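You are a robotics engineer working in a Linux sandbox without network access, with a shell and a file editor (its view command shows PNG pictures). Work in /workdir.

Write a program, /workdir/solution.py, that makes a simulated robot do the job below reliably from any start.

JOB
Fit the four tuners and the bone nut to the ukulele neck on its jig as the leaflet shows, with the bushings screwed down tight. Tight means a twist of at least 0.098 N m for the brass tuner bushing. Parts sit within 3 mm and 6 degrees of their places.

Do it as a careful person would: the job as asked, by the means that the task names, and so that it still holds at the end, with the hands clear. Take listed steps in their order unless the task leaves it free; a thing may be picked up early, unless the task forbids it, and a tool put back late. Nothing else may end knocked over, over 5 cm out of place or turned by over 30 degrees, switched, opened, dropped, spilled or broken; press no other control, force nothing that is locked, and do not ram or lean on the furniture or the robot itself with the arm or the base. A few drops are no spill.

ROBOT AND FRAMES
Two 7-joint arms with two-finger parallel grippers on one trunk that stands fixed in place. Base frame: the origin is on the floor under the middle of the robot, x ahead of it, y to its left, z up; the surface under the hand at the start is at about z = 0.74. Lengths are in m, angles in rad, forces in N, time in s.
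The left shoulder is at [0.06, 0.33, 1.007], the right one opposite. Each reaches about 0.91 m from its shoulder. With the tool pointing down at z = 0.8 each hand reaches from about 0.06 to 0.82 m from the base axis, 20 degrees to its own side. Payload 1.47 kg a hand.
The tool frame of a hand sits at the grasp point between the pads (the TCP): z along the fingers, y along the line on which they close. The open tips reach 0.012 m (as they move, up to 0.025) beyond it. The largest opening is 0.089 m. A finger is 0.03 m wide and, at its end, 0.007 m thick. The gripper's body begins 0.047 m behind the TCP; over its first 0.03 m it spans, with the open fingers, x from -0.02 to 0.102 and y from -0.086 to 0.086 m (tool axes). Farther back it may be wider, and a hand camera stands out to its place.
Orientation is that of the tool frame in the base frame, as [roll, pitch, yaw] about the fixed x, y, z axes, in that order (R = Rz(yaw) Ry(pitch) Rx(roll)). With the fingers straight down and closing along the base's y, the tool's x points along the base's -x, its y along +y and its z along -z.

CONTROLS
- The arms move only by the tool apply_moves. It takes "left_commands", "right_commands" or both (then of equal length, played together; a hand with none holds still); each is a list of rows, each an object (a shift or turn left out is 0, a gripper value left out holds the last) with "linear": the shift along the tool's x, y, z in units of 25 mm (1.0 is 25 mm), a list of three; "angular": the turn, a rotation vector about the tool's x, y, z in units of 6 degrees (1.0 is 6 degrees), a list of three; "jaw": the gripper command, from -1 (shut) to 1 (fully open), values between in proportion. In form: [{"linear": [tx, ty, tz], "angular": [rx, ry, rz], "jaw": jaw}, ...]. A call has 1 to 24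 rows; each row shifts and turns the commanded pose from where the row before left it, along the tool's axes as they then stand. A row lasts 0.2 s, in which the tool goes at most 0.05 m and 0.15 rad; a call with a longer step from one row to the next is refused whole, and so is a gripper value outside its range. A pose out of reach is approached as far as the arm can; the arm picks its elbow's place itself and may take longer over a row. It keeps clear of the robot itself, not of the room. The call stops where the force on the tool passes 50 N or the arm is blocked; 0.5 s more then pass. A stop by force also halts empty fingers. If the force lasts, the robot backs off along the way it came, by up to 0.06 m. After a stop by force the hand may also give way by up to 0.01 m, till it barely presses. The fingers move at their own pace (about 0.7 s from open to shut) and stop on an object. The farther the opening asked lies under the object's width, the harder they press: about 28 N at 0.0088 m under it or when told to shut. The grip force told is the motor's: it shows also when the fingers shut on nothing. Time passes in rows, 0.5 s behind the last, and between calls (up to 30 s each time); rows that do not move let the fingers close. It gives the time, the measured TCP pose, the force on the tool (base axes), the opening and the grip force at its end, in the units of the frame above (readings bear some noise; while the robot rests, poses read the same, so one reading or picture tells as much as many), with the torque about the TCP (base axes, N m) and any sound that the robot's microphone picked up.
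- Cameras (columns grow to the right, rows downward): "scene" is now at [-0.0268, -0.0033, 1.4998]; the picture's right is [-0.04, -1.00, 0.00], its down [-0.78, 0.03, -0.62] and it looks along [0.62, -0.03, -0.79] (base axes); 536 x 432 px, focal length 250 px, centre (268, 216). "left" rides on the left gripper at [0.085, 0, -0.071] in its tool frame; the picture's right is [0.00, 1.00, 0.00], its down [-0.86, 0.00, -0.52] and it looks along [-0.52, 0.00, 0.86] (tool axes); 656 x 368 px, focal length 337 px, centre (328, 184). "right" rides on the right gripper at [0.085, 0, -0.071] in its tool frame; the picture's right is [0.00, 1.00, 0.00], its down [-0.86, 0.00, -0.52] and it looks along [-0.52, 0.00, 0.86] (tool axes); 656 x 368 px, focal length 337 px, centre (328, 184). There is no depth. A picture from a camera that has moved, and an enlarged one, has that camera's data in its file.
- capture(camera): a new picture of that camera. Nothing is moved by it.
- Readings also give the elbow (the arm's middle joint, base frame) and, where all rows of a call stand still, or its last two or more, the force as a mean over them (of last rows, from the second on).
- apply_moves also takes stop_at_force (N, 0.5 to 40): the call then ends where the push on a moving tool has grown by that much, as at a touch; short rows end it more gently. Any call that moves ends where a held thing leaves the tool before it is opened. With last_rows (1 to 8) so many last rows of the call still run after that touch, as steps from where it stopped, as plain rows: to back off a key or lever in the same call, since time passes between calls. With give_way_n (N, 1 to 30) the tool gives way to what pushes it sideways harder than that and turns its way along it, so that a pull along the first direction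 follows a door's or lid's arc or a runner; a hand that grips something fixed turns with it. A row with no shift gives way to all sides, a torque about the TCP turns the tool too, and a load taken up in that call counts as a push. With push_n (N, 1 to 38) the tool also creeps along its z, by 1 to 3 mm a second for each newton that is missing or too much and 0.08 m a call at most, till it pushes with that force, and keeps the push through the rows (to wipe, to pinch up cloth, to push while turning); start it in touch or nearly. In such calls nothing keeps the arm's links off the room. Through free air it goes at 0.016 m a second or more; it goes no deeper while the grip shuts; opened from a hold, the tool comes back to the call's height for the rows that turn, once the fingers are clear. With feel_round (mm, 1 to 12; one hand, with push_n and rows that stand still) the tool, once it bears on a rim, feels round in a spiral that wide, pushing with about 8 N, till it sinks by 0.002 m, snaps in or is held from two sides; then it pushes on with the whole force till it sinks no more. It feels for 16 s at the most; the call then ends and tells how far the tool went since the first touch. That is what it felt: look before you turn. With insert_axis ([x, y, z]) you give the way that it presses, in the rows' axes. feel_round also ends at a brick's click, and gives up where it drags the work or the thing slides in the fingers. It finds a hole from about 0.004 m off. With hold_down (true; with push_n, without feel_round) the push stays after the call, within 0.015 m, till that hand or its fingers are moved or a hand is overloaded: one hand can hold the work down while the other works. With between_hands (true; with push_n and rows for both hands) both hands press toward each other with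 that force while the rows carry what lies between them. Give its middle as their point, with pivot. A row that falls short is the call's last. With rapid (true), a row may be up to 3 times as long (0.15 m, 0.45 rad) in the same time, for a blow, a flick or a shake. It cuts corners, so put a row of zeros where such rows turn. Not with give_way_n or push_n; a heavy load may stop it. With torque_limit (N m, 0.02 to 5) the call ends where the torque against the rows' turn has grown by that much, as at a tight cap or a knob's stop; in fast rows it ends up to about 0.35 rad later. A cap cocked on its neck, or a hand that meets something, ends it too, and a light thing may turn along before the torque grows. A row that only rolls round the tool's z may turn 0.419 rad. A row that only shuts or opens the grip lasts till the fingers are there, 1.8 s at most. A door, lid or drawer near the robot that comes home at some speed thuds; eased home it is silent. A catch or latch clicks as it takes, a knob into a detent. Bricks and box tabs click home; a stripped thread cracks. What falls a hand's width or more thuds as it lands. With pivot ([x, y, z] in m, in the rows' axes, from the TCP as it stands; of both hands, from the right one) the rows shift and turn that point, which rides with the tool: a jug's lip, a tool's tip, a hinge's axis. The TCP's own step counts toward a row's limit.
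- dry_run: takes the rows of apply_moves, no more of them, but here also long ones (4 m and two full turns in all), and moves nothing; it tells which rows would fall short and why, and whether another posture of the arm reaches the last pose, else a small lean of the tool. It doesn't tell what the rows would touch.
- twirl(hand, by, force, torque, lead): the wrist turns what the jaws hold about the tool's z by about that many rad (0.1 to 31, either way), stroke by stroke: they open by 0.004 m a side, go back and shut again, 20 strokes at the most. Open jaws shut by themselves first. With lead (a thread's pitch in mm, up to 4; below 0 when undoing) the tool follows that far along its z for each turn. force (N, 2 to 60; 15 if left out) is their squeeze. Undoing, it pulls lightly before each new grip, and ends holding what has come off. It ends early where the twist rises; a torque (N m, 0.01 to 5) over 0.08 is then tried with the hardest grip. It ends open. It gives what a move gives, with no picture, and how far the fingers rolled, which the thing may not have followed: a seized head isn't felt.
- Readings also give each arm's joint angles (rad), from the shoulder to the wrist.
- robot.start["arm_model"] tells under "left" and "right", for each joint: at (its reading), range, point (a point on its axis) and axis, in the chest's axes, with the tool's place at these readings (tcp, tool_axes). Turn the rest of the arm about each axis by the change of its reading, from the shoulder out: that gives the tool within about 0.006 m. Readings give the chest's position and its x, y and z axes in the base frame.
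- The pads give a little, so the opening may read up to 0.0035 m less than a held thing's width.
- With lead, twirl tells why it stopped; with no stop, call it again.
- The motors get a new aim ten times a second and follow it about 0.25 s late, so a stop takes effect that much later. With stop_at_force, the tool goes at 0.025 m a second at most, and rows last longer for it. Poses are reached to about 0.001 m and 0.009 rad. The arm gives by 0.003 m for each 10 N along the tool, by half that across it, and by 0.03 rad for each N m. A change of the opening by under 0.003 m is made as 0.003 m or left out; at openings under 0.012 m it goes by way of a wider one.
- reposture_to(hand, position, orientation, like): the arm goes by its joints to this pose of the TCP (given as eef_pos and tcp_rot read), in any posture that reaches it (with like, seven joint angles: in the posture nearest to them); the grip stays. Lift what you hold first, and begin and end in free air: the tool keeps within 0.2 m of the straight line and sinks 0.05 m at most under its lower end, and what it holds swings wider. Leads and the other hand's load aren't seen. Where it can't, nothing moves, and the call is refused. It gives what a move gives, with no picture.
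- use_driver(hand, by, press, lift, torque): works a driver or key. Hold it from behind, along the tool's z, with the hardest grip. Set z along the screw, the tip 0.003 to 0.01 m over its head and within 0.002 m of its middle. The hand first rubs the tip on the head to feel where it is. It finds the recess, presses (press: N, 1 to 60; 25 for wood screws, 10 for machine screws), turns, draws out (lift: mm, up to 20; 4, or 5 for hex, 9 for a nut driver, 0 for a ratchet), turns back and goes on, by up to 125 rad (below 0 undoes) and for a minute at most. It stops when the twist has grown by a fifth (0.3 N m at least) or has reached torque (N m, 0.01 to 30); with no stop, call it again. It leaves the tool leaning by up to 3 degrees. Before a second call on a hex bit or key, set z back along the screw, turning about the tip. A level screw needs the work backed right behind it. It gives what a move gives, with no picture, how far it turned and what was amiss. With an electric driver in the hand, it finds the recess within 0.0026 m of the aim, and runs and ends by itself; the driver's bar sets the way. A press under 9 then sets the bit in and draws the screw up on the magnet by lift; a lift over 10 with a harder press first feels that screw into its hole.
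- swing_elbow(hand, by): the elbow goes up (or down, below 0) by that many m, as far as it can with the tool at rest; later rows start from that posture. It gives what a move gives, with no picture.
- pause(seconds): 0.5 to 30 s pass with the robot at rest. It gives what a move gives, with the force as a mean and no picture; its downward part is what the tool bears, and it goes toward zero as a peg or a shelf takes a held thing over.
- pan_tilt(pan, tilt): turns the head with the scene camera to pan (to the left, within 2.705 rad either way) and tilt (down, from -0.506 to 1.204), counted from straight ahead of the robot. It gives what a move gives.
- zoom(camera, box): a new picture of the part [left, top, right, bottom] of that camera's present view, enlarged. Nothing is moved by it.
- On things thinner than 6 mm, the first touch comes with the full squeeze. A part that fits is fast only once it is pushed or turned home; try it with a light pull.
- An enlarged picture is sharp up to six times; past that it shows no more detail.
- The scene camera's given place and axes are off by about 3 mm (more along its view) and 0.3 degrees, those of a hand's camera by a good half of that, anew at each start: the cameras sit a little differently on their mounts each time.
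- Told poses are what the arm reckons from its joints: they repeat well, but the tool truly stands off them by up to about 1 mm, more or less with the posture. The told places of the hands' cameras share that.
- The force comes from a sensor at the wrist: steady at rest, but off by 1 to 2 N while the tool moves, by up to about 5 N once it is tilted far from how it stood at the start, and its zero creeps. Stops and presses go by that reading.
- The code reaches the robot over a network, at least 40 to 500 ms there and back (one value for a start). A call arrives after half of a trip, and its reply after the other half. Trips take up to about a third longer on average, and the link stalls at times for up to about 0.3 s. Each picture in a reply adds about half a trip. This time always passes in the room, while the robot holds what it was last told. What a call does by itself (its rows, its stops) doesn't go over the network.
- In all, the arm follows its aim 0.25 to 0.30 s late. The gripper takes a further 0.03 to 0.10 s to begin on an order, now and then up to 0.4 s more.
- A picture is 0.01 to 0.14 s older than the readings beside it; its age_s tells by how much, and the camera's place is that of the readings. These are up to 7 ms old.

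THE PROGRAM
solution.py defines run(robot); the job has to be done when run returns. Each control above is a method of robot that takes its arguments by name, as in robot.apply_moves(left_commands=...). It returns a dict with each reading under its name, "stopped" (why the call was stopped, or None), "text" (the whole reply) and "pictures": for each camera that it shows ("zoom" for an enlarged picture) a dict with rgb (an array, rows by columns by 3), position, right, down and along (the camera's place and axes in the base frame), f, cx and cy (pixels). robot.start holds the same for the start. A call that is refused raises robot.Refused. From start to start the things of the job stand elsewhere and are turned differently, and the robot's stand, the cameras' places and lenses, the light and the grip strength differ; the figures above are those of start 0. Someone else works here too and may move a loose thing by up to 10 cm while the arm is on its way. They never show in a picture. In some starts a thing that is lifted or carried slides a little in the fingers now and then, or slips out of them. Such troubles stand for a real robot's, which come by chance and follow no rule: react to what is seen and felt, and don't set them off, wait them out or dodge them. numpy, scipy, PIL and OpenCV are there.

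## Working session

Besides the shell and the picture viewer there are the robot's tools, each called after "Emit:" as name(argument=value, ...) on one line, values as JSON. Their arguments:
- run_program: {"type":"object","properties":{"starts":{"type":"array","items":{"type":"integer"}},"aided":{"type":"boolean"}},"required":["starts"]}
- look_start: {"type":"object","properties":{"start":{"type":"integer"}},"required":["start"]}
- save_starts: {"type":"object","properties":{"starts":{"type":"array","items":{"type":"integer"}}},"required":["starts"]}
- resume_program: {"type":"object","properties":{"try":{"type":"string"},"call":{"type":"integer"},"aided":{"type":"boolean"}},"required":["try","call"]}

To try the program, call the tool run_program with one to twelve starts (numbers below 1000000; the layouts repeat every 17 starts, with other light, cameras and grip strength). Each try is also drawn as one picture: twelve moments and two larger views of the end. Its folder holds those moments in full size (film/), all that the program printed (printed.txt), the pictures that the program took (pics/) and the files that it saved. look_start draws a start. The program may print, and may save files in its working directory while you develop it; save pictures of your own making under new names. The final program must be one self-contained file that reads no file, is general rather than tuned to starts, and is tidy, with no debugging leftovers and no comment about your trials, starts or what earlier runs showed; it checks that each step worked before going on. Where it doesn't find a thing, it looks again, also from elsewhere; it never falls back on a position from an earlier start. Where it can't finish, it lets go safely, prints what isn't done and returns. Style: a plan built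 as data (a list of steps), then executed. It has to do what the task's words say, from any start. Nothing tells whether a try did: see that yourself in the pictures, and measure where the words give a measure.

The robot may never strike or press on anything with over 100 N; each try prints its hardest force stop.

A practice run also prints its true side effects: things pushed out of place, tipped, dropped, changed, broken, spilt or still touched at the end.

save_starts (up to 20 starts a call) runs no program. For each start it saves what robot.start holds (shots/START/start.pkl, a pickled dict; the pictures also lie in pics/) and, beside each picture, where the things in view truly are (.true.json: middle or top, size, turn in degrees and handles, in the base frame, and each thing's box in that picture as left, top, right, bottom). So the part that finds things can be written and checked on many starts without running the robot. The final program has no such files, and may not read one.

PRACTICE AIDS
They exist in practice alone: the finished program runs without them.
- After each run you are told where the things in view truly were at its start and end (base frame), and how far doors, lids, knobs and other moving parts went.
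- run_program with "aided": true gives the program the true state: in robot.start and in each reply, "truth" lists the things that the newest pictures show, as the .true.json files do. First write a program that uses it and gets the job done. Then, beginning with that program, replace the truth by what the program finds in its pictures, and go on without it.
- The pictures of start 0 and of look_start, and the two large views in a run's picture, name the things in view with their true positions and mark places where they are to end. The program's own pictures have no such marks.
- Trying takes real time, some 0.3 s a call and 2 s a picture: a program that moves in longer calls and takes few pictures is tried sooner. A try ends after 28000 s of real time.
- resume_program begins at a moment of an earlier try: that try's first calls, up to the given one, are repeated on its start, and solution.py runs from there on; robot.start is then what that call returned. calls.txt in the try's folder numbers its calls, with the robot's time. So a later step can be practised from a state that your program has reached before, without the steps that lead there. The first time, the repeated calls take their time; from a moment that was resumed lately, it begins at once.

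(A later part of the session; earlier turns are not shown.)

View /workdir/v/a.png

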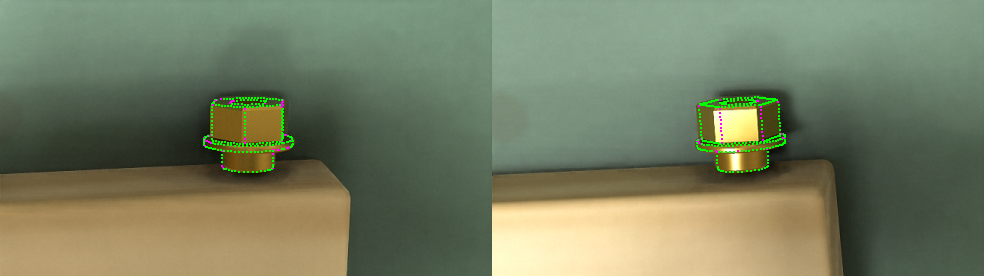

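```bash
cd /workdir; ls; ls src dev runs | head -100; wc -l src/*
```

```text
dev
pics
runs
shots
solution.py
src
start0
tab.py
v
dev:
build.py
c1.py
dbg.py
e1.py
e2.py
e3.py
e4.py
e5.py
ebase.py
fing.pkl
g1.py
g2.py
g3.py
g4.py
k0.py
k1.py
k2.py
k3.py
lay0.pkl
lay1.pkl
lay10.pkl
lay11.pkl
lay12.pkl
lay13.pkl
lay16.pkl
lay2.pkl
lay3.pkl
lay4.pkl
lay5.pkl
lay7.pkl
lg.sh
lib0.py
lib1.py
m1.py
m2.py
m3.py
m4.py
m5.py
m6.py
m7.py
map1.py
meas.py
mont.py
mounts.pkl
n1.py
n2.py
n3.py
off.py
ov.sh
s1.py
s2.py
s3.py
s4.py
s5.py
s6.py
s7.py
s8.py
s9.py
show.py
sub.py
sv.py
t1.py
t2.py
t3.py
x13left.pkl

runs:
002_start1
003_start0
004_start0
005_start2
006_start13
007_start4
008_start0
008_start1
008_start10
008_start11
008_start12
008_start13
008_start16
008_start2
008_start3
008_start4
008_start5
008_start7
009_start1
010_start1
011_start1
012_start18
012_start35
013_start52
014_start19
015_start20
015_start33
016_start34
016_start36
016_start38
016_start39
016_start41
   96 src/a_geom.py
  188 src/b_shapes.py
  193 src/c_vision.py
  191 src/d_arm.py
  298 src/e_kinds.py
  142 src/f_grasp.py
  375 src/g_bench.py
  318 src/h_job.py
 1801 total
```

```bash
cd /workdir; cat src/h_job.py
```

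```text
# ---------------------------------------------------------------- the steps of the job

THREAD_START, BUSHING_SEAT = 13.0, HEAD_HEIGHT - 4
LEAD, TWIST = 0.8, 0.2
POST_TOP = Shape(POST, step=0.5, keep=lambda points: points[:, 2] > 26)
NUDGES = [(0, 0), (0.9, 0), (-0.9, 0), (0, 0.8), (0, -0.8)]


def is_at(pose, seat, period=2 * PI):
    """Whether a thing stands well within the allowed 3 mm and 6 degrees of its seat."""
    error = inv(seat) @ pose
    return norm(error[:3, 3]) < 2.2 and max(tilt(error), abs(wrap(heading(error[:3, 0]), period))) < 5 * DEG


class Job(Bench):
    def __init__(self, robot):
        super().__init__(robot)
        self.checked = False

    @property
    def neck(self):
        return self.of_kind(NECK_KIND)[0]

    def tuner_seat(self, hole):
        return self.jig @ upright((*hole, 0), -np.sign(hole[0]) * PI / 2)

    def nut_seats(self):
        return [self.neck.pose @ upright((0, SLOT_Y, HEAD_HEIGHT), half) for half in (0, PI)]

    def tuner_in(self, hole):
        return next((t for t in self.of_kind(TUNER_KIND) if t.fixed and self.over(t, hole)
                     or is_at(t.pose, self.tuner_seat(hole))), None)

    def bushing_on(self, hole):
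        return next((t for t in self.of_kind(BUSHING_KIND) if t.fixed and self.over(t, hole)), None)

    def over(self, thing, hole):
        return norm(moved(inv(self.jig), thing.pose[:3, 3])[:2] - hole) < 8

    def loose(self, kind):
        seated = [self.tuner_in(hole) for hole in HOLES]
        return [thing for thing in self.of_kind(kind) if not thing.fixed and thing not in seated]

    def next_loose(self, kind):
        """The loose thing of a kind that is easiest to take: upright, and near the pocket plate."""
        if not self.loose(kind):
            self.surveyed = False
            raise Trouble(f'no loose {kind.name} was found')
        return min(self.loose(kind), key=lambda t: (t.snags, tilt(t.pose) > 0.1, norm(t.middle - self.jig[:3, 3])))

    def aim_at(self, arm, goal, hover, point, width):
        """Hold the load over its goal and look at both. Sees that it still sits right in the fingers,
        and gives the picture."""
        thing, held = arm.load[:2]
        self.travel(arm, raised(level_hold(goal, held), hover))
        view = arm.look(point, width)
        match = fit([(view, thing.body[0])], arm.pose @ held, (2, 1, 0.1), (0.03, 0.03, 0.05), 2, arm.pose[:3, :3])
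        slid, swung = apart(match.pose, arm.pose @ held)
        if match.score < 0.7 * thing.kind.least_score or slid > 2.5 or tilt(match.pose) > 2 * DEG + 0.8 / thing.kind.shape.radius:
            raise Trouble(f'the {thing.kind.name} sits askew in the fingers')
        arm.load = arm.load._replace(held=inv(arm.pose) @ match.pose)
        view.own.append((thing.body[0], match.pose))
        return view

    def lower(self, arm, goal, drop, force):
        """Lower the load from over its goal till it bears; gives how far it stays over the goal."""
        arm.settle(raised(level_hold(goal, arm.load.held), drop))
        arm.shift(-(drop + 3) * Z, 2, stop_at_force=force)
        arm.rest()
        return (arm.pose @ arm.load.held - goal)[2, 3]

    def insert(self, arm, goal, drop, force, slack):
        """Lower the load to its goal; where it lands on a rim, try again a little to the side."""
        for nudge in NUDGES:
            if self.lower(arm, frame(arm.aim[:3, :2] @ nudge) @ goal, drop, force) < slack:
                return
            arm.shift(2 * Z)
        raise Trouble(f'the {arm.load.thing.kind.name} would not go in')

    def refit_jig(self, view, shape, pose):
        """Correct the jig's place by a picture of a shape that is fixed to it."""
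        match = fit([(view, shape)], pose, (2, 2, 0), (0, 0, 0.03), 2.5)
        if match.score < 0.35:
            self.surveyed = False
            raise Trouble('the jig is not where it was')
        self.move_jig(match.pose @ inv(pose) @ self.jig)

    # -- clearing the jig

    def in_the_way(self):
        """Loose parts on or beside the pocket plate, and small ones where the neck will lie."""
        def blocks(thing):
            x, y = moved(inv(self.jig), thing.points)[:, :2].T
            on_bed = (abs(x) < 42) & (y > -335) & (y < 0) & (thing.kind is not TUNER_KIND)
            return (on_bed | (abs(x) < 62) & (abs(y) < 60)).any()

        return [] if self.has_neck() else [thing for kind in PARTS for thing in self.loose(kind) if blocks(thing)]

    def is_clear(self):
        return not self.in_the_way()

    def clear_jig(self):
        for _ in self.in_the_way():
            self.carry_aside(max(self.in_the_way(), key=lambda thing: (-thing.snags, thing.points[:, 2].max())))

    # -- tuners

    def fit_tuner(self, hole):
        tuner = self.next_loose(TUNER_KIND)
        arm, goal = self.fetch(tuner, [self.tuner_seat(hole)])
        view = self.aim_at(arm, goal, 14, moved(self.jig, (*hole / 2, 12)), 130)
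        view.covers = self.bodies()[1:]
        self.refit_jig(view, PLATE, self.jig)
        self.insert(arm, self.tuner_seat(hole), 7, 3, 2)
        self.release(arm, 4)
        view = self.look(arm, tuner.middle, 80, tuner)
        match = fit_level([view], TUNER, self.tuner_seat(hole), 2)
        tuner.pose = match.pose
        if (match.score < TUNER_KIND.least_score or not self.tuner_in(hole)) and not self.examine(tuner):
            self.lose(tuner, 'did not stay in its pocket')

    # -- neck

    def lay_neck(self):
        neck, tuners = self.next_loose(NECK_KIND), [self.tuner_in(hole) for hole in HOLES]
        doubtful = tuners
        for views in self.glances(moved(self.jig, 15 * Z), 130, 2, *tuners):
            doubtful = [t for t in doubtful if fit_level(views, TUNER, t.pose, 2).score < 0.8 * TUNER_KIND.least_score]
            if not doubtful:
                break
        else:
            self.lose(doubtful[0], 'is no longer in its pocket')
        seat = raised(self.jig, NECK_SEAT)
        if not is_at(neck.pose, seat):
            arm, _ = self.fetch(neck, [seat])
            self.aim_at(arm, seat, POST_HEIGHT - NECK_SEAT + 12, moved(seat, (0, -50, 50)), 200)
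            self.insert(arm, seat, POST_HEIGHT - NECK_SEAT + 6, 5, 2.5)
            self.release(arm, 5)
        for views in self.glances(moved(seat, (0, -15, HEAD_HEIGHT)), 140, 3, neck):
            match = fit([(v, NECK) for v in views], seat, (2, 2, 2), (0.03, 0.03, 0.03), 2)
            if match.score > NECK_KIND.least_score and is_at(match.pose, seat):
                neck.pose = fit_level(views, NECK, seat, 2).pose
                for thing in (neck, *tuners):
                    thing.fixed = True
                return
        self.lose(neck, 'does not lie flat over the posts')

    # -- bushings

    def start_bushing(self, hole):
        bushing = self.next_loose(BUSHING_KIND)
        drop = POST_HEIGHT - NECK_SEAT - THREAD_START + 3
        goals = [self.neck.pose @ upright((*hole, THREAD_START), turn) for turn in np.arange(4) * PI / 6]
        arm, goal = self.fetch(bushing, goals)
        view = self.aim_at(arm, goal, drop + 12, goal[:3, 3] + 18 * Z, 70)
        tuner = self.tuner_in(hole)
        view.covers = self.bodies(tuner)
        post = fit([(view, POST_TOP)], frame((*goal[:2, 3], self.jig[2, 3])), (1.2, 1.2, 0), (0, 0, 0), 2.5)
        if post.score < 0.3:
            self.surveyed = False
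            raise Trouble('the post is not where it was')
        goal[:2, 3] = tuner.pose[:2, 3] = post.pose[:2, 3]
        self.insert(arm, goal, drop, 4, 4)
        self.release(arm, 4)
        bushing.fixed = True

    def is_tight(self, hole):
        return bool(self.bushing_on(hole)) and self.bushing_on(hole).tight

    def gauge(self, bushing):
        """Find how a bushing is turned and how high it stands on its post; gives that height over
        the neck's underside."""
        guesses = [upright((*bushing.pose[:2, 3], self.neck.pose[2, 3] + height), yaw * DEG)
                   for height in (BUSHING_SEAT, 10.5, THREAD_START) for yaw in (0, 20, 40)]
        for views in self.glances(bushing.middle, 50, 3, bushing):
            match = max((fit([(v, BUSHING) for v in views], guess, (1, 1, 2), (0, 0, 0.3), 2) for guess in guesses),
                        key=lambda m: m.score)
            if match.score > BUSHING_KIND.least_score:
                bushing.pose = match.pose
                return (match.pose - self.neck.pose)[2, 3]
        self.lose(bushing, 'is not on its post')

    def tighten(self, hole):
        bushing = self.bushing_on(hole)
        height = self.gauge(bushing)
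        ground, hand = self.ground(), body_points(20)
        post = np.r_[bushing.pose[:2, 3], self.neck.pose[2, 3] + FLANGE_TOP + 1 + fingertip(12)]
        options = [(abs(angles[6]), arm, yaw) for arm in self.arms
                   for yaw in heading(bushing.pose[:3, 0]) + np.arange(6) * PI / 3
                   if (angles := arm.solve(tool(post + height * Z, yaw))) is not None
                   and all(ground.room(moved(tool(post + 8 * Z, yaw + a), hand), 6) > 2 for a in (-1.6, -0.8, 0, 0.8, 1.6))]
        if not options:
            raise Trouble('no hand can turn the bushing')
        _, arm, yaw = min(options, key=lambda option: option[0] + option[1].parked)
        self.travel(arm, tool(post + 35 * Z, yaw), 20)
        stops = 0
        for _ in range(10):
            arm.settle(tool(post + height * Z, lean_and_yaw(arm.aim)[1]))
            turn = float(np.clip(2 * PI * (height - BUSHING_SEAT) / LEAD, 8, 13))
            lead = LEAD if height > BUSHING_SEAT + 0.5 else 0.1
            reply = arm.call('twirl', hand=arm.side, by=turn, lead=lead, torque=TWIST)
            arm.aim = arm.pose
            height = max(BUSHING_SEAT, height - lead * turn / (2 * PI))
            stops = stops + 1 if 'torque' in (reply['stopped'] or '') else 0
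            if stops == 2:
                break
        arm.shift(40 * Z, 12)
        height = self.gauge(bushing)
        bushing.tight = stops == 2 and height < BUSHING_SEAT + 1.5

    # -- nut

    def has_nut(self):
        return any(nut.fixed for nut in self.of_kind(NUT_KIND))

    def fit_nut(self):
        nut = self.next_loose(NUT_KIND)
        arm, goal = self.fetch(nut, [raised(seat, 1.2) for seat in self.nut_seats()])
        view = self.aim_at(arm, goal, 15, goal[:3, 3] + 10 * Z, 90)
        view.covers = self.bodies(self.neck)[1:]
        self.refit_jig(view, NECK, self.neck.pose)
        goal = min(self.nut_seats(), key=lambda seat: apart(seat, goal)[1])
        to_ridge, offset = self.neck.pose[:3, 1], 0.3
        for _ in range(8):
            height = self.lower(arm, frame(offset * to_ridge) @ goal, 9, 4)
            if height < 2.2:
                break
            offset += 0.6 if height > 5.1 else -0.6
            arm.shift(2 * Z)
        else:
            raise Trouble('the nut would not go in')
        self.release(arm, 4)
        arm.set_opening(0)
        arm.move(tool(moved(goal, (0, 0, NUT_HEIGHT + 4 + fingertip(0))), lean_and_yaw(arm.aim)[1]), 12)
        arm.shift(-9 * Z, 1.5, stop_at_force=10)
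        arm.shift(30 * Z, 12)
        nut.fixed = self.sits(nut)
        if not nut.fixed and not self.examine(nut):
            self.lose(nut, 'did not stay in its slot')

    def sits(self, nut):
        """Whether the nut stands in its slot, measured against the neck in the same pictures."""
        for views in self.glances(moved(self.nut_seats()[0], NUT.middle), 80, 3, nut, self.neck):
            self.neck.pose = fit_level(views, NECK, self.neck.pose, 2).pose
            hide(views, self.bodies(nut))
            seat = self.nut_seats()[0]
            match = fit([(v, NUT) for v in views], seat, (2, 1, 2), (0.1, 0.1, 0.05), 2, seat[:3, :3])
            if match.score > NUT_KIND.least_score and is_at(match.pose, seat):
                nut.pose = match.pose
                return True
        return False

    # -- the end

    def look_over(self):
        """See once more that each part is within the allowed 3 mm and 6 degrees of its place."""
        neck = self.neck.pose
        seats = {self.neck: neck, self.of_kind(NUT_KIND)[0]: self.nut_seats()[0]}
        for hole in HOLES:
            bushing = self.bushing_on(hole)
            seats[self.tuner_in(hole)] = self.tuner_seat(hole)
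            seats[bushing] = frame(moved(neck, (*hole, BUSHING_SEAT)), bushing.pose[:3, :3])
        for views in self.glances(moved(neck, (0, -15, HEAD_HEIGHT)), 140, 3, *self.things):
            for thing, seat in list(seats.items()):
                hide(views, self.bodies(thing))
                match = fit([(v, thing.body[0]) for v in views], seat, (1.5, 1.5, 1.5), (0.01, 0.01, 0.06), 2)
                if match.score > 0.7 * thing.kind.least_score and np.less(apart(match.pose, seat), (3, 6 * DEG)).all():
                    del seats[thing]
            if not seats:
                break
        for thing in seats:
            print(f'A {thing.kind.name} does not seem to be in its place.')
        self.checked = True

    def hands_clear(self):
        for arm in self.arms:
            self.park(arm)


Step = namedtuple('Step', 'name action is_done arguments', defaults=[()])
NUMBERED = list(enumerate(HOLES, 1))
PLAN = [
    Step('set up the hand cameras', Job.set_up, lambda job: job.calibrated),
    Step('have the hands empty', Job.empty_hands, Job.hands_are_empty),
    Step('find the jig and the parts', Job.survey, lambda job: job.surveyed),
    Step("clear the neck's place on the jig", Job.clear_jig, Job.is_clear),
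    *[Step(f'stand tuner {n} in its pocket', Job.fit_tuner, Job.tuner_in, (hole,)) for n, hole in NUMBERED],
    Step('lay the neck over the posts', Job.lay_neck, Job.has_neck),
    *[step for n, hole in NUMBERED for step in (
        Step(f'put bushing {n} on its post', Job.start_bushing, Job.bushing_on, (hole,)),
        Step(f'screw bushing {n} tight', Job.tighten, Job.is_tight, (hole,)))],
    Step('stand the nut in its slot', Job.fit_nut, Job.has_nut),
    Step('look the work over', Job.look_over, lambda job: job.checked),
]
TRIES = 8


def attempt(robot, name, action, *arguments):
    try:
        action(*arguments)
    except (Trouble, robot.Refused) as trouble:
        print(f'{name}: {trouble}')


def run(robot):
    job, tries = Job(robot), Counter()

    def open_steps():
        return (step for step in PLAN if job.jig is None and step.arguments or not step.is_done(job, *step.arguments))

    while (step := next(open_steps(), None)) and tries[step.name] < TRIES:
        tries[step.name] += 1
        attempt(robot, step.name, step.action, job, *step.arguments)
    attempt(robot, 'draw the hands back', job.hands_clear)
    undone = [step.name for step in open_steps()]
    print('Not done: ' + '; '.join(undone) if undone else 'Done: tuners, neck, bushings and nut are fitted.')
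```

```bash
cd /workdir; cat src/g_bench.py
```

```text
# ---------------------------------------------------------------- finding and moving things

BOARD = TABLE + BOARD_HEIGHT
NECK_SEAT = 12.4
TRAVEL_LEVEL = TABLE + 75
PARTS = [TUNER_KIND, BUSHING_KIND, NUT_KIND]

# A thing in a hand: its pose in the tool frame, the opening, and the tool's pose when it was taken.
Load = namedtuple('Load', 'thing held width origin')


def level_hold(goal, held):
    """The tool's pose, with the fingers straight down, that brings a held thing to a goal."""
    pose = tool((0, 0, 0), lean_and_yaw(goal @ inv(held))[1])
    return frame((goal - pose @ held)[:3, 3]) @ pose


def backed(pose, distance):
    return pose @ frame(-distance * Z)


class Bench:
    """The two arms, and what is known of the things on the table."""

    def __init__(self, robot):
        readings = dict(robot.start)
        self.arms = [Arm(robot, side, readings) for side in ('left', 'right')]
        scene = robot.start['pictures']['scene']
        axes = np.c_[scene['right'], scene['down'], scene['along']]
        self.overview = View('scene', scene, frame(np.multiply(scene['position'], 1000), axes))
        self.jig = self.clutter = None
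        self.things, self.misses = [], []
        self.calibrated = self.surveyed = False

    @property
    def middle(self):
        return moved(self.jig, (-40, -135, 0))

    def of_kind(self, kind):
        return [thing for thing in self.things if thing.kind is kind]

    def has_neck(self):
        return any(neck.fixed for neck in self.of_kind(NECK_KIND))

    def bodies(self, *without):
        held = [arm.load.thing for arm in self.arms if arm.load]
        jig = [] if self.jig is None else [(JIG_BULK, self.jig)]
        return jig + [thing.body for thing in self.things if thing not in (*without, *held)]

    def ground(self, *without):
        """What a hand has to keep clear of."""
        return Ground(self.bodies(*without), self.clutter)

    def footing(self, *without):
        """What a thing may rest on or lie behind; low clutter might be the thing itself."""
        tall = np.where(self.clutter > TABLE + CLUTTER_HEIGHT + 1, self.clutter, np.float32(TABLE))
        return Ground(self.bodies(*without), tall)

    def move_jig(self, pose):
        for thing in self.things:
            if thing.fixed:
                thing.pose = pose @ inv(self.jig) @ thing.pose
        self.jig = pose

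    def lose(self, thing, why):
        self.things.remove(thing)
        self.surveyed = False
        raise Trouble(f'the {thing.kind.name} {why}')

    # -- ways through the air

    def travel(self, arm, goal, opening=None):
        """Go up, across and down to a pose, with the other arm out of the way."""
        for other in self.arms:
            if other is not arm:
                self.park(other)
        self.fly(arm, goal, opening)

    def fly(self, arm, goal, opening=None):
        bulk = hand_points(max(arm.opening, opening or 0))
        if arm.load:
            bulk = np.vstack([bulk, moved(arm.load.held, arm.load.thing.body[0].points)])

        def high(pose):
            return raised(pose, max(0, TRAVEL_LEVEL - moved(pose, bulk)[:, 2].min()))

        ground, start, end, turn = self.ground(), high(arm.aim), high(goal), arm.wrist_turn(goal)
        hub = np.array([450, 100 * arm.sign, max(start[2, 3], end[2, 3], 900)])
        first, second = frame(hub, start[:3, :3]), frame(hub, end[:3, :3])
        routes = [line(start, end, turn=turn), line(start, first) + line(first, second, turn=turn) + line(second, end)]
        routes = [[high(pose) for pose in route] for route in routes]
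        route = max(routes, key=lambda route: min(5, *(ground.room(moved(pose, bulk), 6) for pose in route)))
        if opening and start[2, 3] > arm.aim[2, 3] + 5:
            arm.move(start, 25)
        rise = line(arm.aim, start, 25) if start[2, 3] > arm.aim[2, 3] + 1 else []
        descent = line(end, goal, 20) if end[2, 3] > goal[2, 3] else []
        arm.play(rise + route + descent, opening)
        if np.greater(apart(arm.pose, goal), (8, 0.1)).any():
            arm.aim = arm.pose
            raise Trouble(f'the {arm.side} arm fell short of a pose')

    def park(self, arm):
        if not arm.parked:
            home = tool((330, 430 * arm.sign, 1020), arm.sign * PI / 2)
            self.fly(arm, home, WIDE_OPEN)
            arm.straighten(home)
            arm.parked = True

    # -- looking

    def set_up(self):
        """Bring both arms into a known posture and calibrate their cameras against the table."""
        for arm in self.arms:
            arm.straighten(tool((420, 200 * arm.sign, 1080), 0.1 * arm.sign))
        for arm in self.arms:
            for x, y in [(340, 170), (380, 120), (420, 220)]:
                arm.move(tool((x, y * arm.sign, 960), 0, 0.45))
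                if arm.calibrate():
                    break
            arm.play(line(arm.aim, tool((420, 200 * arm.sign, 1080), 0.1 * arm.sign)), WIDE_OPEN)
        self.calibrated = True

    def find_jig(self):
        """Find the jig by its blue plate, or by the neck once that lies over it."""
        kind, level = (NECK_KIND, BOARD + NECK_SEAT) if self.has_neck() else (PLATE_KIND, BOARD)
        flat = Ground(heights=np.full(MAP_SIZE, level, np.float32))
        for x, y, z in [(420, 200, 1080), (500, 150, 1060), (460, 300, 1100)]:
            views = []
            for arm in self.arms:
                self.fly(arm, tool((x, y * arm.sign, z), 0.1 * arm.sign), WIDE_OPEN)
                views.append(arm.look(moved(arm.pose, 300 * Z), 1000))
            marks = detect(views, kind, flat, np.array([600, 50, BOARD]), np.array([300, 450]), 8)
            jigs = [fit_level(views, JIG, upright((*m.pose[:2, 3], BOARD), heading(m.pose[:3, 0]) + half), 5)
                    for m in marks[:3] for half in (0, PI)]
            if jigs and (best := max(jigs, key=lambda m: m.score)).score > (0.3 if self.has_neck() else 0.45):
                return self.move_jig(best.pose)
        raise Trouble('the jig was not found')

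    def scan(self, aside, ahead):
        """Pictures of the table round the jig, from in front and from behind, by both hands."""
        views = []
        for arm in sorted(self.arms, key=lambda arm: arm.parked):
            for x, bearing in [(ahead - 140, 0.1 * arm.sign), (ahead + 110, PI)]:
                pose = lookout((*self.middle[:2] + (x, aside * arm.sign), 1115), 0, bearing, 0.26)
                if arm.reaches(pose):
                    self.travel(arm, pose, WIDE_OPEN)
                    views += [arm.look(moved(pose @ arm.mount, (0, y, 300)), 139) for y in (-98, 0, 98)]
        return views

    def survey(self):
        """Find the jig and all that is loose; for what is missing, look from more places."""
        spurned = []
        for aside, ahead in [(135, 0), (70, -50), (300, -30), (200, 40)]:
            if self.jig is None:
                self.find_jig()
            views = self.scan(aside, ahead)
            match = register(views, self.jig, self.bodies()[1:])
            if match.score < 0.35:
                self.find_jig()
                match = register(views, self.jig, self.bodies()[1:])
            self.move_jig(match.pose)
            self.recognise(views, spurned)
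            if all(len(self.of_kind(kind)) == kind.total for kind in [NECK_KIND, *PARTS]):
                break
        self.surveyed = True

    def recognise(self, views, spurned):
        """Keep the things that still lie where they did, and search the pictures for the others."""
        for thing in [t for t in self.things if not t.fixed]:
            hide(views, self.bodies(thing))
            near = [view for view in views if view.shows(thing.middle, 10)]
            match = fit_level(near, thing.kind.shape, thing.pose, 2) if near else None
            if match and (match.score < 0.8 * thing.kind.least_score or apart(match.pose, thing.pose)[0] > 2.5):
                self.things.remove(thing)
        for kind in [NECK_KIND, *PARTS]:
            hide([self.overview, *views], self.bodies())
            if self.clutter is None:
                self.clutter = clutter([self.overview, *views], self.middle)
            if len(self.of_kind(kind)) < kind.total:
                tries = 8 if kind is NECK_KIND else 140
                self.confirm(kind, detect(views, kind, self.footing(), self.middle, np.array([300, 450]), tries), spurned)

    def confirm(self, kind, matches, spurned):
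        """Look closely at the likeliest matches till enough things of a kind are known."""
        looks = kind.total + 4
        for match in matches:
            if len(self.of_kind(kind)) == kind.total or not looks or match.score < 0.6 * kind.least_score:
                return
            thing = Thing(kind, match.pose)
            middle = thing.middle
            if self.is_new(thing) and not any(k is kind and norm(spot - middle) < 8 for k, spot in spurned):
                looks -= 1
                if self.examine(thing, 1 + (match.score > 1.1 * kind.least_score)):
                    self.things.append(thing)
                else:
                    spurned.append((kind, middle))

    def is_new(self, thing, *without):
        others = [other for other in self.things if other not in without and NECK_KIND not in (other.kind, thing.kind)]
        return not any(other.overlaps(thing) or thing.overlaps(other) for other in others)

    def look(self, arm, point, width, *without):
        """A picture round a point in which the known things, but for some, count as in the way."""
        view = arm.look(point, width)
        view.covers = self.bodies(*without)
        return view

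    def glances(self, point, width, sides, *without):
        """Pairs of pictures of a spot from near by, each from another side, where nothing hides it."""
        ground, footing, hand = self.ground(*without), self.footing(*without), hand_points(WIDE_OPEN)
        rays, options, used = np.linspace(0.04, 0.4, 20)[:, None], [], []
        for arm, turn, lean, farther in product(self.arms, np.arange(8) * PI / 4 + 0.25, (0.3, 0.6), (0, 60)):
            bearing = heading(point - arm.shoulder) + arm.sign * turn
            poses = [lookout(point, 140 + width + farther, bearing, lean, aside) for aside in (-40, 40)]
            bulk = np.vstack([moved(pose, hand) for pose in poses])
            if ground.room(bulk, 6) > 8 and bulk[:, 2].min() > TABLE + 62:
                sights = np.vstack([point + rays * ((pose @ CAMERA)[:3, 3] - point) - 5 * Z for pose in poses])
                hidden = np.mean(sights[:, 2] < footing.under(sights, 3))
                effort = 2 * arm.parked + abs(wrap(bearing - lean_and_yaw(arm.aim)[1])) / 4
                options.append((60 * hidden + 8 * lean + farther / 12 + effort, arm, bearing, poses))
        for _, arm, bearing, poses in sorted(options, key=lambda option: option[0]):
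            if len(used) < sides and all(abs(wrap(bearing - other)) > 1.2 for other in used) and arm.reaches(*poses):
                used.append(bearing)
                self.travel(arm, poses[0], WIDE_OPEN)
                first = self.look(arm, point, width, *without)
                arm.move(poses[1])
                yield [first, self.look(arm, point, width, *without)]

    def examine(self, thing, sides=2):
        """Look closely at where a thing is thought to be; tells whether it was found there."""
        kind, shape, footing = thing.kind, thing.kind.shape, self.footing(thing)
        for views in self.glances(thing.middle, min(2 * shape.radius + 30, 140), sides, thing):
            guess = fit([(v, shape) for v in views], thing.pose, (3, 3, 2), (0.1, 0.1, 0.3), pivot=shape.middle)
            matches = [judge(views, kind, guess, footing)]
            if kind is not NECK_KIND:
                matches += detect(views, kind, footing, thing.middle, 10 + 0.6 * shape.radius, 16)
            for match in sorted(matches, key=lambda m: -m.score):
                if match.score > kind.least_score and self.is_new(Thing(kind, match.pose), thing):
                    thing.pose = at_rest(views, kind, match.pose, footing)
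                    return True
        return False

    # -- taking and setting down

    def take(self, arm, thing, grasp):
        """See that a thing is still there, grip it and lift it."""
        kind, held = thing.kind, inv(grasp.pose) @ thing.pose
        self.travel(arm, backed(grasp.pose, 60), min(grasp.opening + 40, WIDE_OPEN))
        view = self.look(arm, moved(thing.pose, kind.shape.middle), 2.6 * kind.shape.radius, thing)
        match = fit([(view, thing.body[0])], thing.pose, (2, 2, 0), (0, 0, 0.08), 2.5, pivot=kind.shape.middle)
        if match.score < 0.8 * kind.least_score or np.greater(apart(match.pose, thing.pose), (3, 0.15)).any():
            if self.examine(thing):
                raise Trouble(f'the {kind.name} lies otherwise than was thought')
            self.lose(thing, 'is no longer where it was')
        thing.pose = match.pose
        goal = thing.pose @ inv(held)
        clear = 4 + np.clip(fingertip(grasp.opening) - moved(held, kind.shape.points)[:, 2].min(), 8, 40)
        arm.play(line(arm.aim, backed(goal, 50)) + [backed(goal, 50)] * 2, grasp.opening)
        arm.settle(backed(goal, clear))
        arm.shift(clear * goal[:3, 2], 4, stop_at_force=6)
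        arm.rest()
        if (goal - arm.pose)[:3, 3] @ goal[:3, 2] > 2:
            self.give_up(arm, thing, goal, 'could not be reached by the fingers')
        arm.set_opening(0)
        if not -3.6 < arm.opening - grasp.grip.width < 2.5:
            arm.set_opening(grasp.opening)
            self.give_up(arm, thing, goal, 'was not gripped as meant')
        arm.load = Load(thing, inv(arm.pose) @ thing.pose, arm.opening, arm.pose)
        arm.shift(25 * Z, 8)

    def give_up(self, arm, thing, pose, why):
        """Draw back from a grasp that failed, and see how the thing lies now."""
        self.misses.append(pose)
        arm.move(backed(arm.aim, 40))
        if not self.examine(thing):
            self.lose(thing, why)
        raise Trouble(f'the {thing.kind.name} {why}')

    def demerit(self, grasp):
        """The cost of a grasp, raised where grasps much like it have failed."""
        tips = moved(grasp.pose, 24 * Z)
        return grasp.cost + sum(25 for miss in self.misses if norm(moved(miss, 24 * Z) - tips) < 8
                                and abs(miss[:3, 1] @ grasp.pose[:3, 1]) > np.cos(12 * DEG))

    def release(self, arm, gap):
        """Open the fingers a little and draw them back."""
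        load, arm.load = arm.load, None
        load.thing.pose = arm.pose @ load.held
        arm.set_opening(load.width + 2 * gap)
        arm.move(backed(arm.aim, 45), 12)

    def set_down(self, arm, pose):
        self.travel(arm, raised(pose, 10))
        arm.shift(-16 * Z, 2, stop_at_force=3)
        thing = arm.load.thing
        self.release(arm, 7)
        if not self.examine(thing):
            self.lose(thing, 'did not stay where it was set down')

    def free_place(self, arm, thing, held, pitch, height):
        """A pose of the tool for setting a thing down on the bare table in front of the jig, or None."""
        ground, hand = self.ground(thing), body_points(40)
        patch = np.vstack([disc(radius) for radius in (5, 18, 31, 44)])
        spots = self.middle[:2] + grid((-175, -190, -205, -235), range(-190, 191, 20))
        spots = spots[ground.under(spots[:, None] + patch, 6).max(1) < TABLE + 1]
        handy = moved(self.jig, (-230, -90, 0))[:2]
        for spot in sorted(spots, key=lambda spot: norm(spot - handy)):
            options = []
            for yaw in heading(self.jig[:3, 0]) + np.arange(12) * PI / 6:
                pose = tool((0, 0, TABLE + height), yaw, pitch)
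                pose[:2, 3] = spot - moved(pose @ held, thing.kind.shape.middle)[:2]
                if ground.room(moved(pose, hand), 6) > 4 and arm.reaches(pose, raised(pose, 70)):
                    options.append(pose)
            if options:
                return min(options, key=lambda pose: abs(arm.solve(pose)[6]))
        return None

    def carry_aside(self, thing):
        """Take a thing to the table in front of the jig and set it down as near upright as may be."""
        ground, placeless = self.ground(thing), set()
        for grasp in sorted(turning_grasps(thing, ground), key=self.demerit):
            for arm in self.reaching(grasp.pose):
                if (arm, grasp.sequel[0]) in placeless:
                    continue
                place = self.free_place(arm, thing, inv(grasp.pose) @ thing.pose, *grasp.sequel)
                placeless.add((arm, grasp.sequel[0]))
                if place is not None:
                    self.take(arm, thing, grasp)
                    return self.set_down(arm, place)
        thing.snags += 1
        if not self.examine(thing):
            self.lose(thing, 'is no longer where it was')
        raise Trouble(f'no hand can get at the {thing.kind.name}')

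    def reaching(self, *poses):
        """The arms that can go straight in to each of the poses, the handiest first."""
        arms = sorted(self.arms, key=lambda arm: norm(poses[0][:3, 3] - arm.shoulder) + 80 * arm.parked)
        return (arm for arm in arms if arm.reaches(*poses, *(backed(pose, 60) for pose in poses)))

    def fetch(self, thing, goals):
        """Take a thing upright in a hand that can bring it to one of the goals, moving or turning it
        over first if need be. Gives that arm and goal."""
        for _ in range(6):
            if tilt(thing.pose) < 2 * DEG:
                ground = self.ground(thing)
                options = [(grasp, goal) for goal in goals for grasp in fitting_grasps(thing, ground, goal)]
                for grasp, goal in sorted(options, key=lambda option: self.demerit(option[0])):
                    there = goal @ inv(thing.pose) @ grasp.pose
                    if ground.room(moved(there, body_points(grasp.opening)), 3) > -2:
                        for arm in self.reaching(grasp.pose, there):
                            self.take(arm, thing, grasp)
                            return arm, goal
            if thing.kind is NECK_KIND:
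                break
            self.carry_aside(thing)
        raise Trouble(f'the {thing.kind.name} could not be taken upright')

    def hands_are_empty(self):
        return not any(arm.load for arm in self.arms)

    def empty_hands(self):
        """After trouble: set down what is held; what has fallen is to be searched for."""
        arm = next(arm for arm in self.arms if arm.load)
        thing, held, _, place = arm.load
        if arm.opening < 1:
            arm.load = None
            self.lose(thing, 'has fallen')
        if thing.kind is not NECK_KIND:
            pitch = heading((-arm.aim[2, 2], arm.aim[2, 0]))
            height = -moved(tool((0, 0, 0), 0, pitch) @ held, thing.kind.shape.points)[:, 2].min()
            free = self.free_place(arm, thing, held, pitch, height)
            place = place if free is None else free
        self.set_down(arm, place)
```

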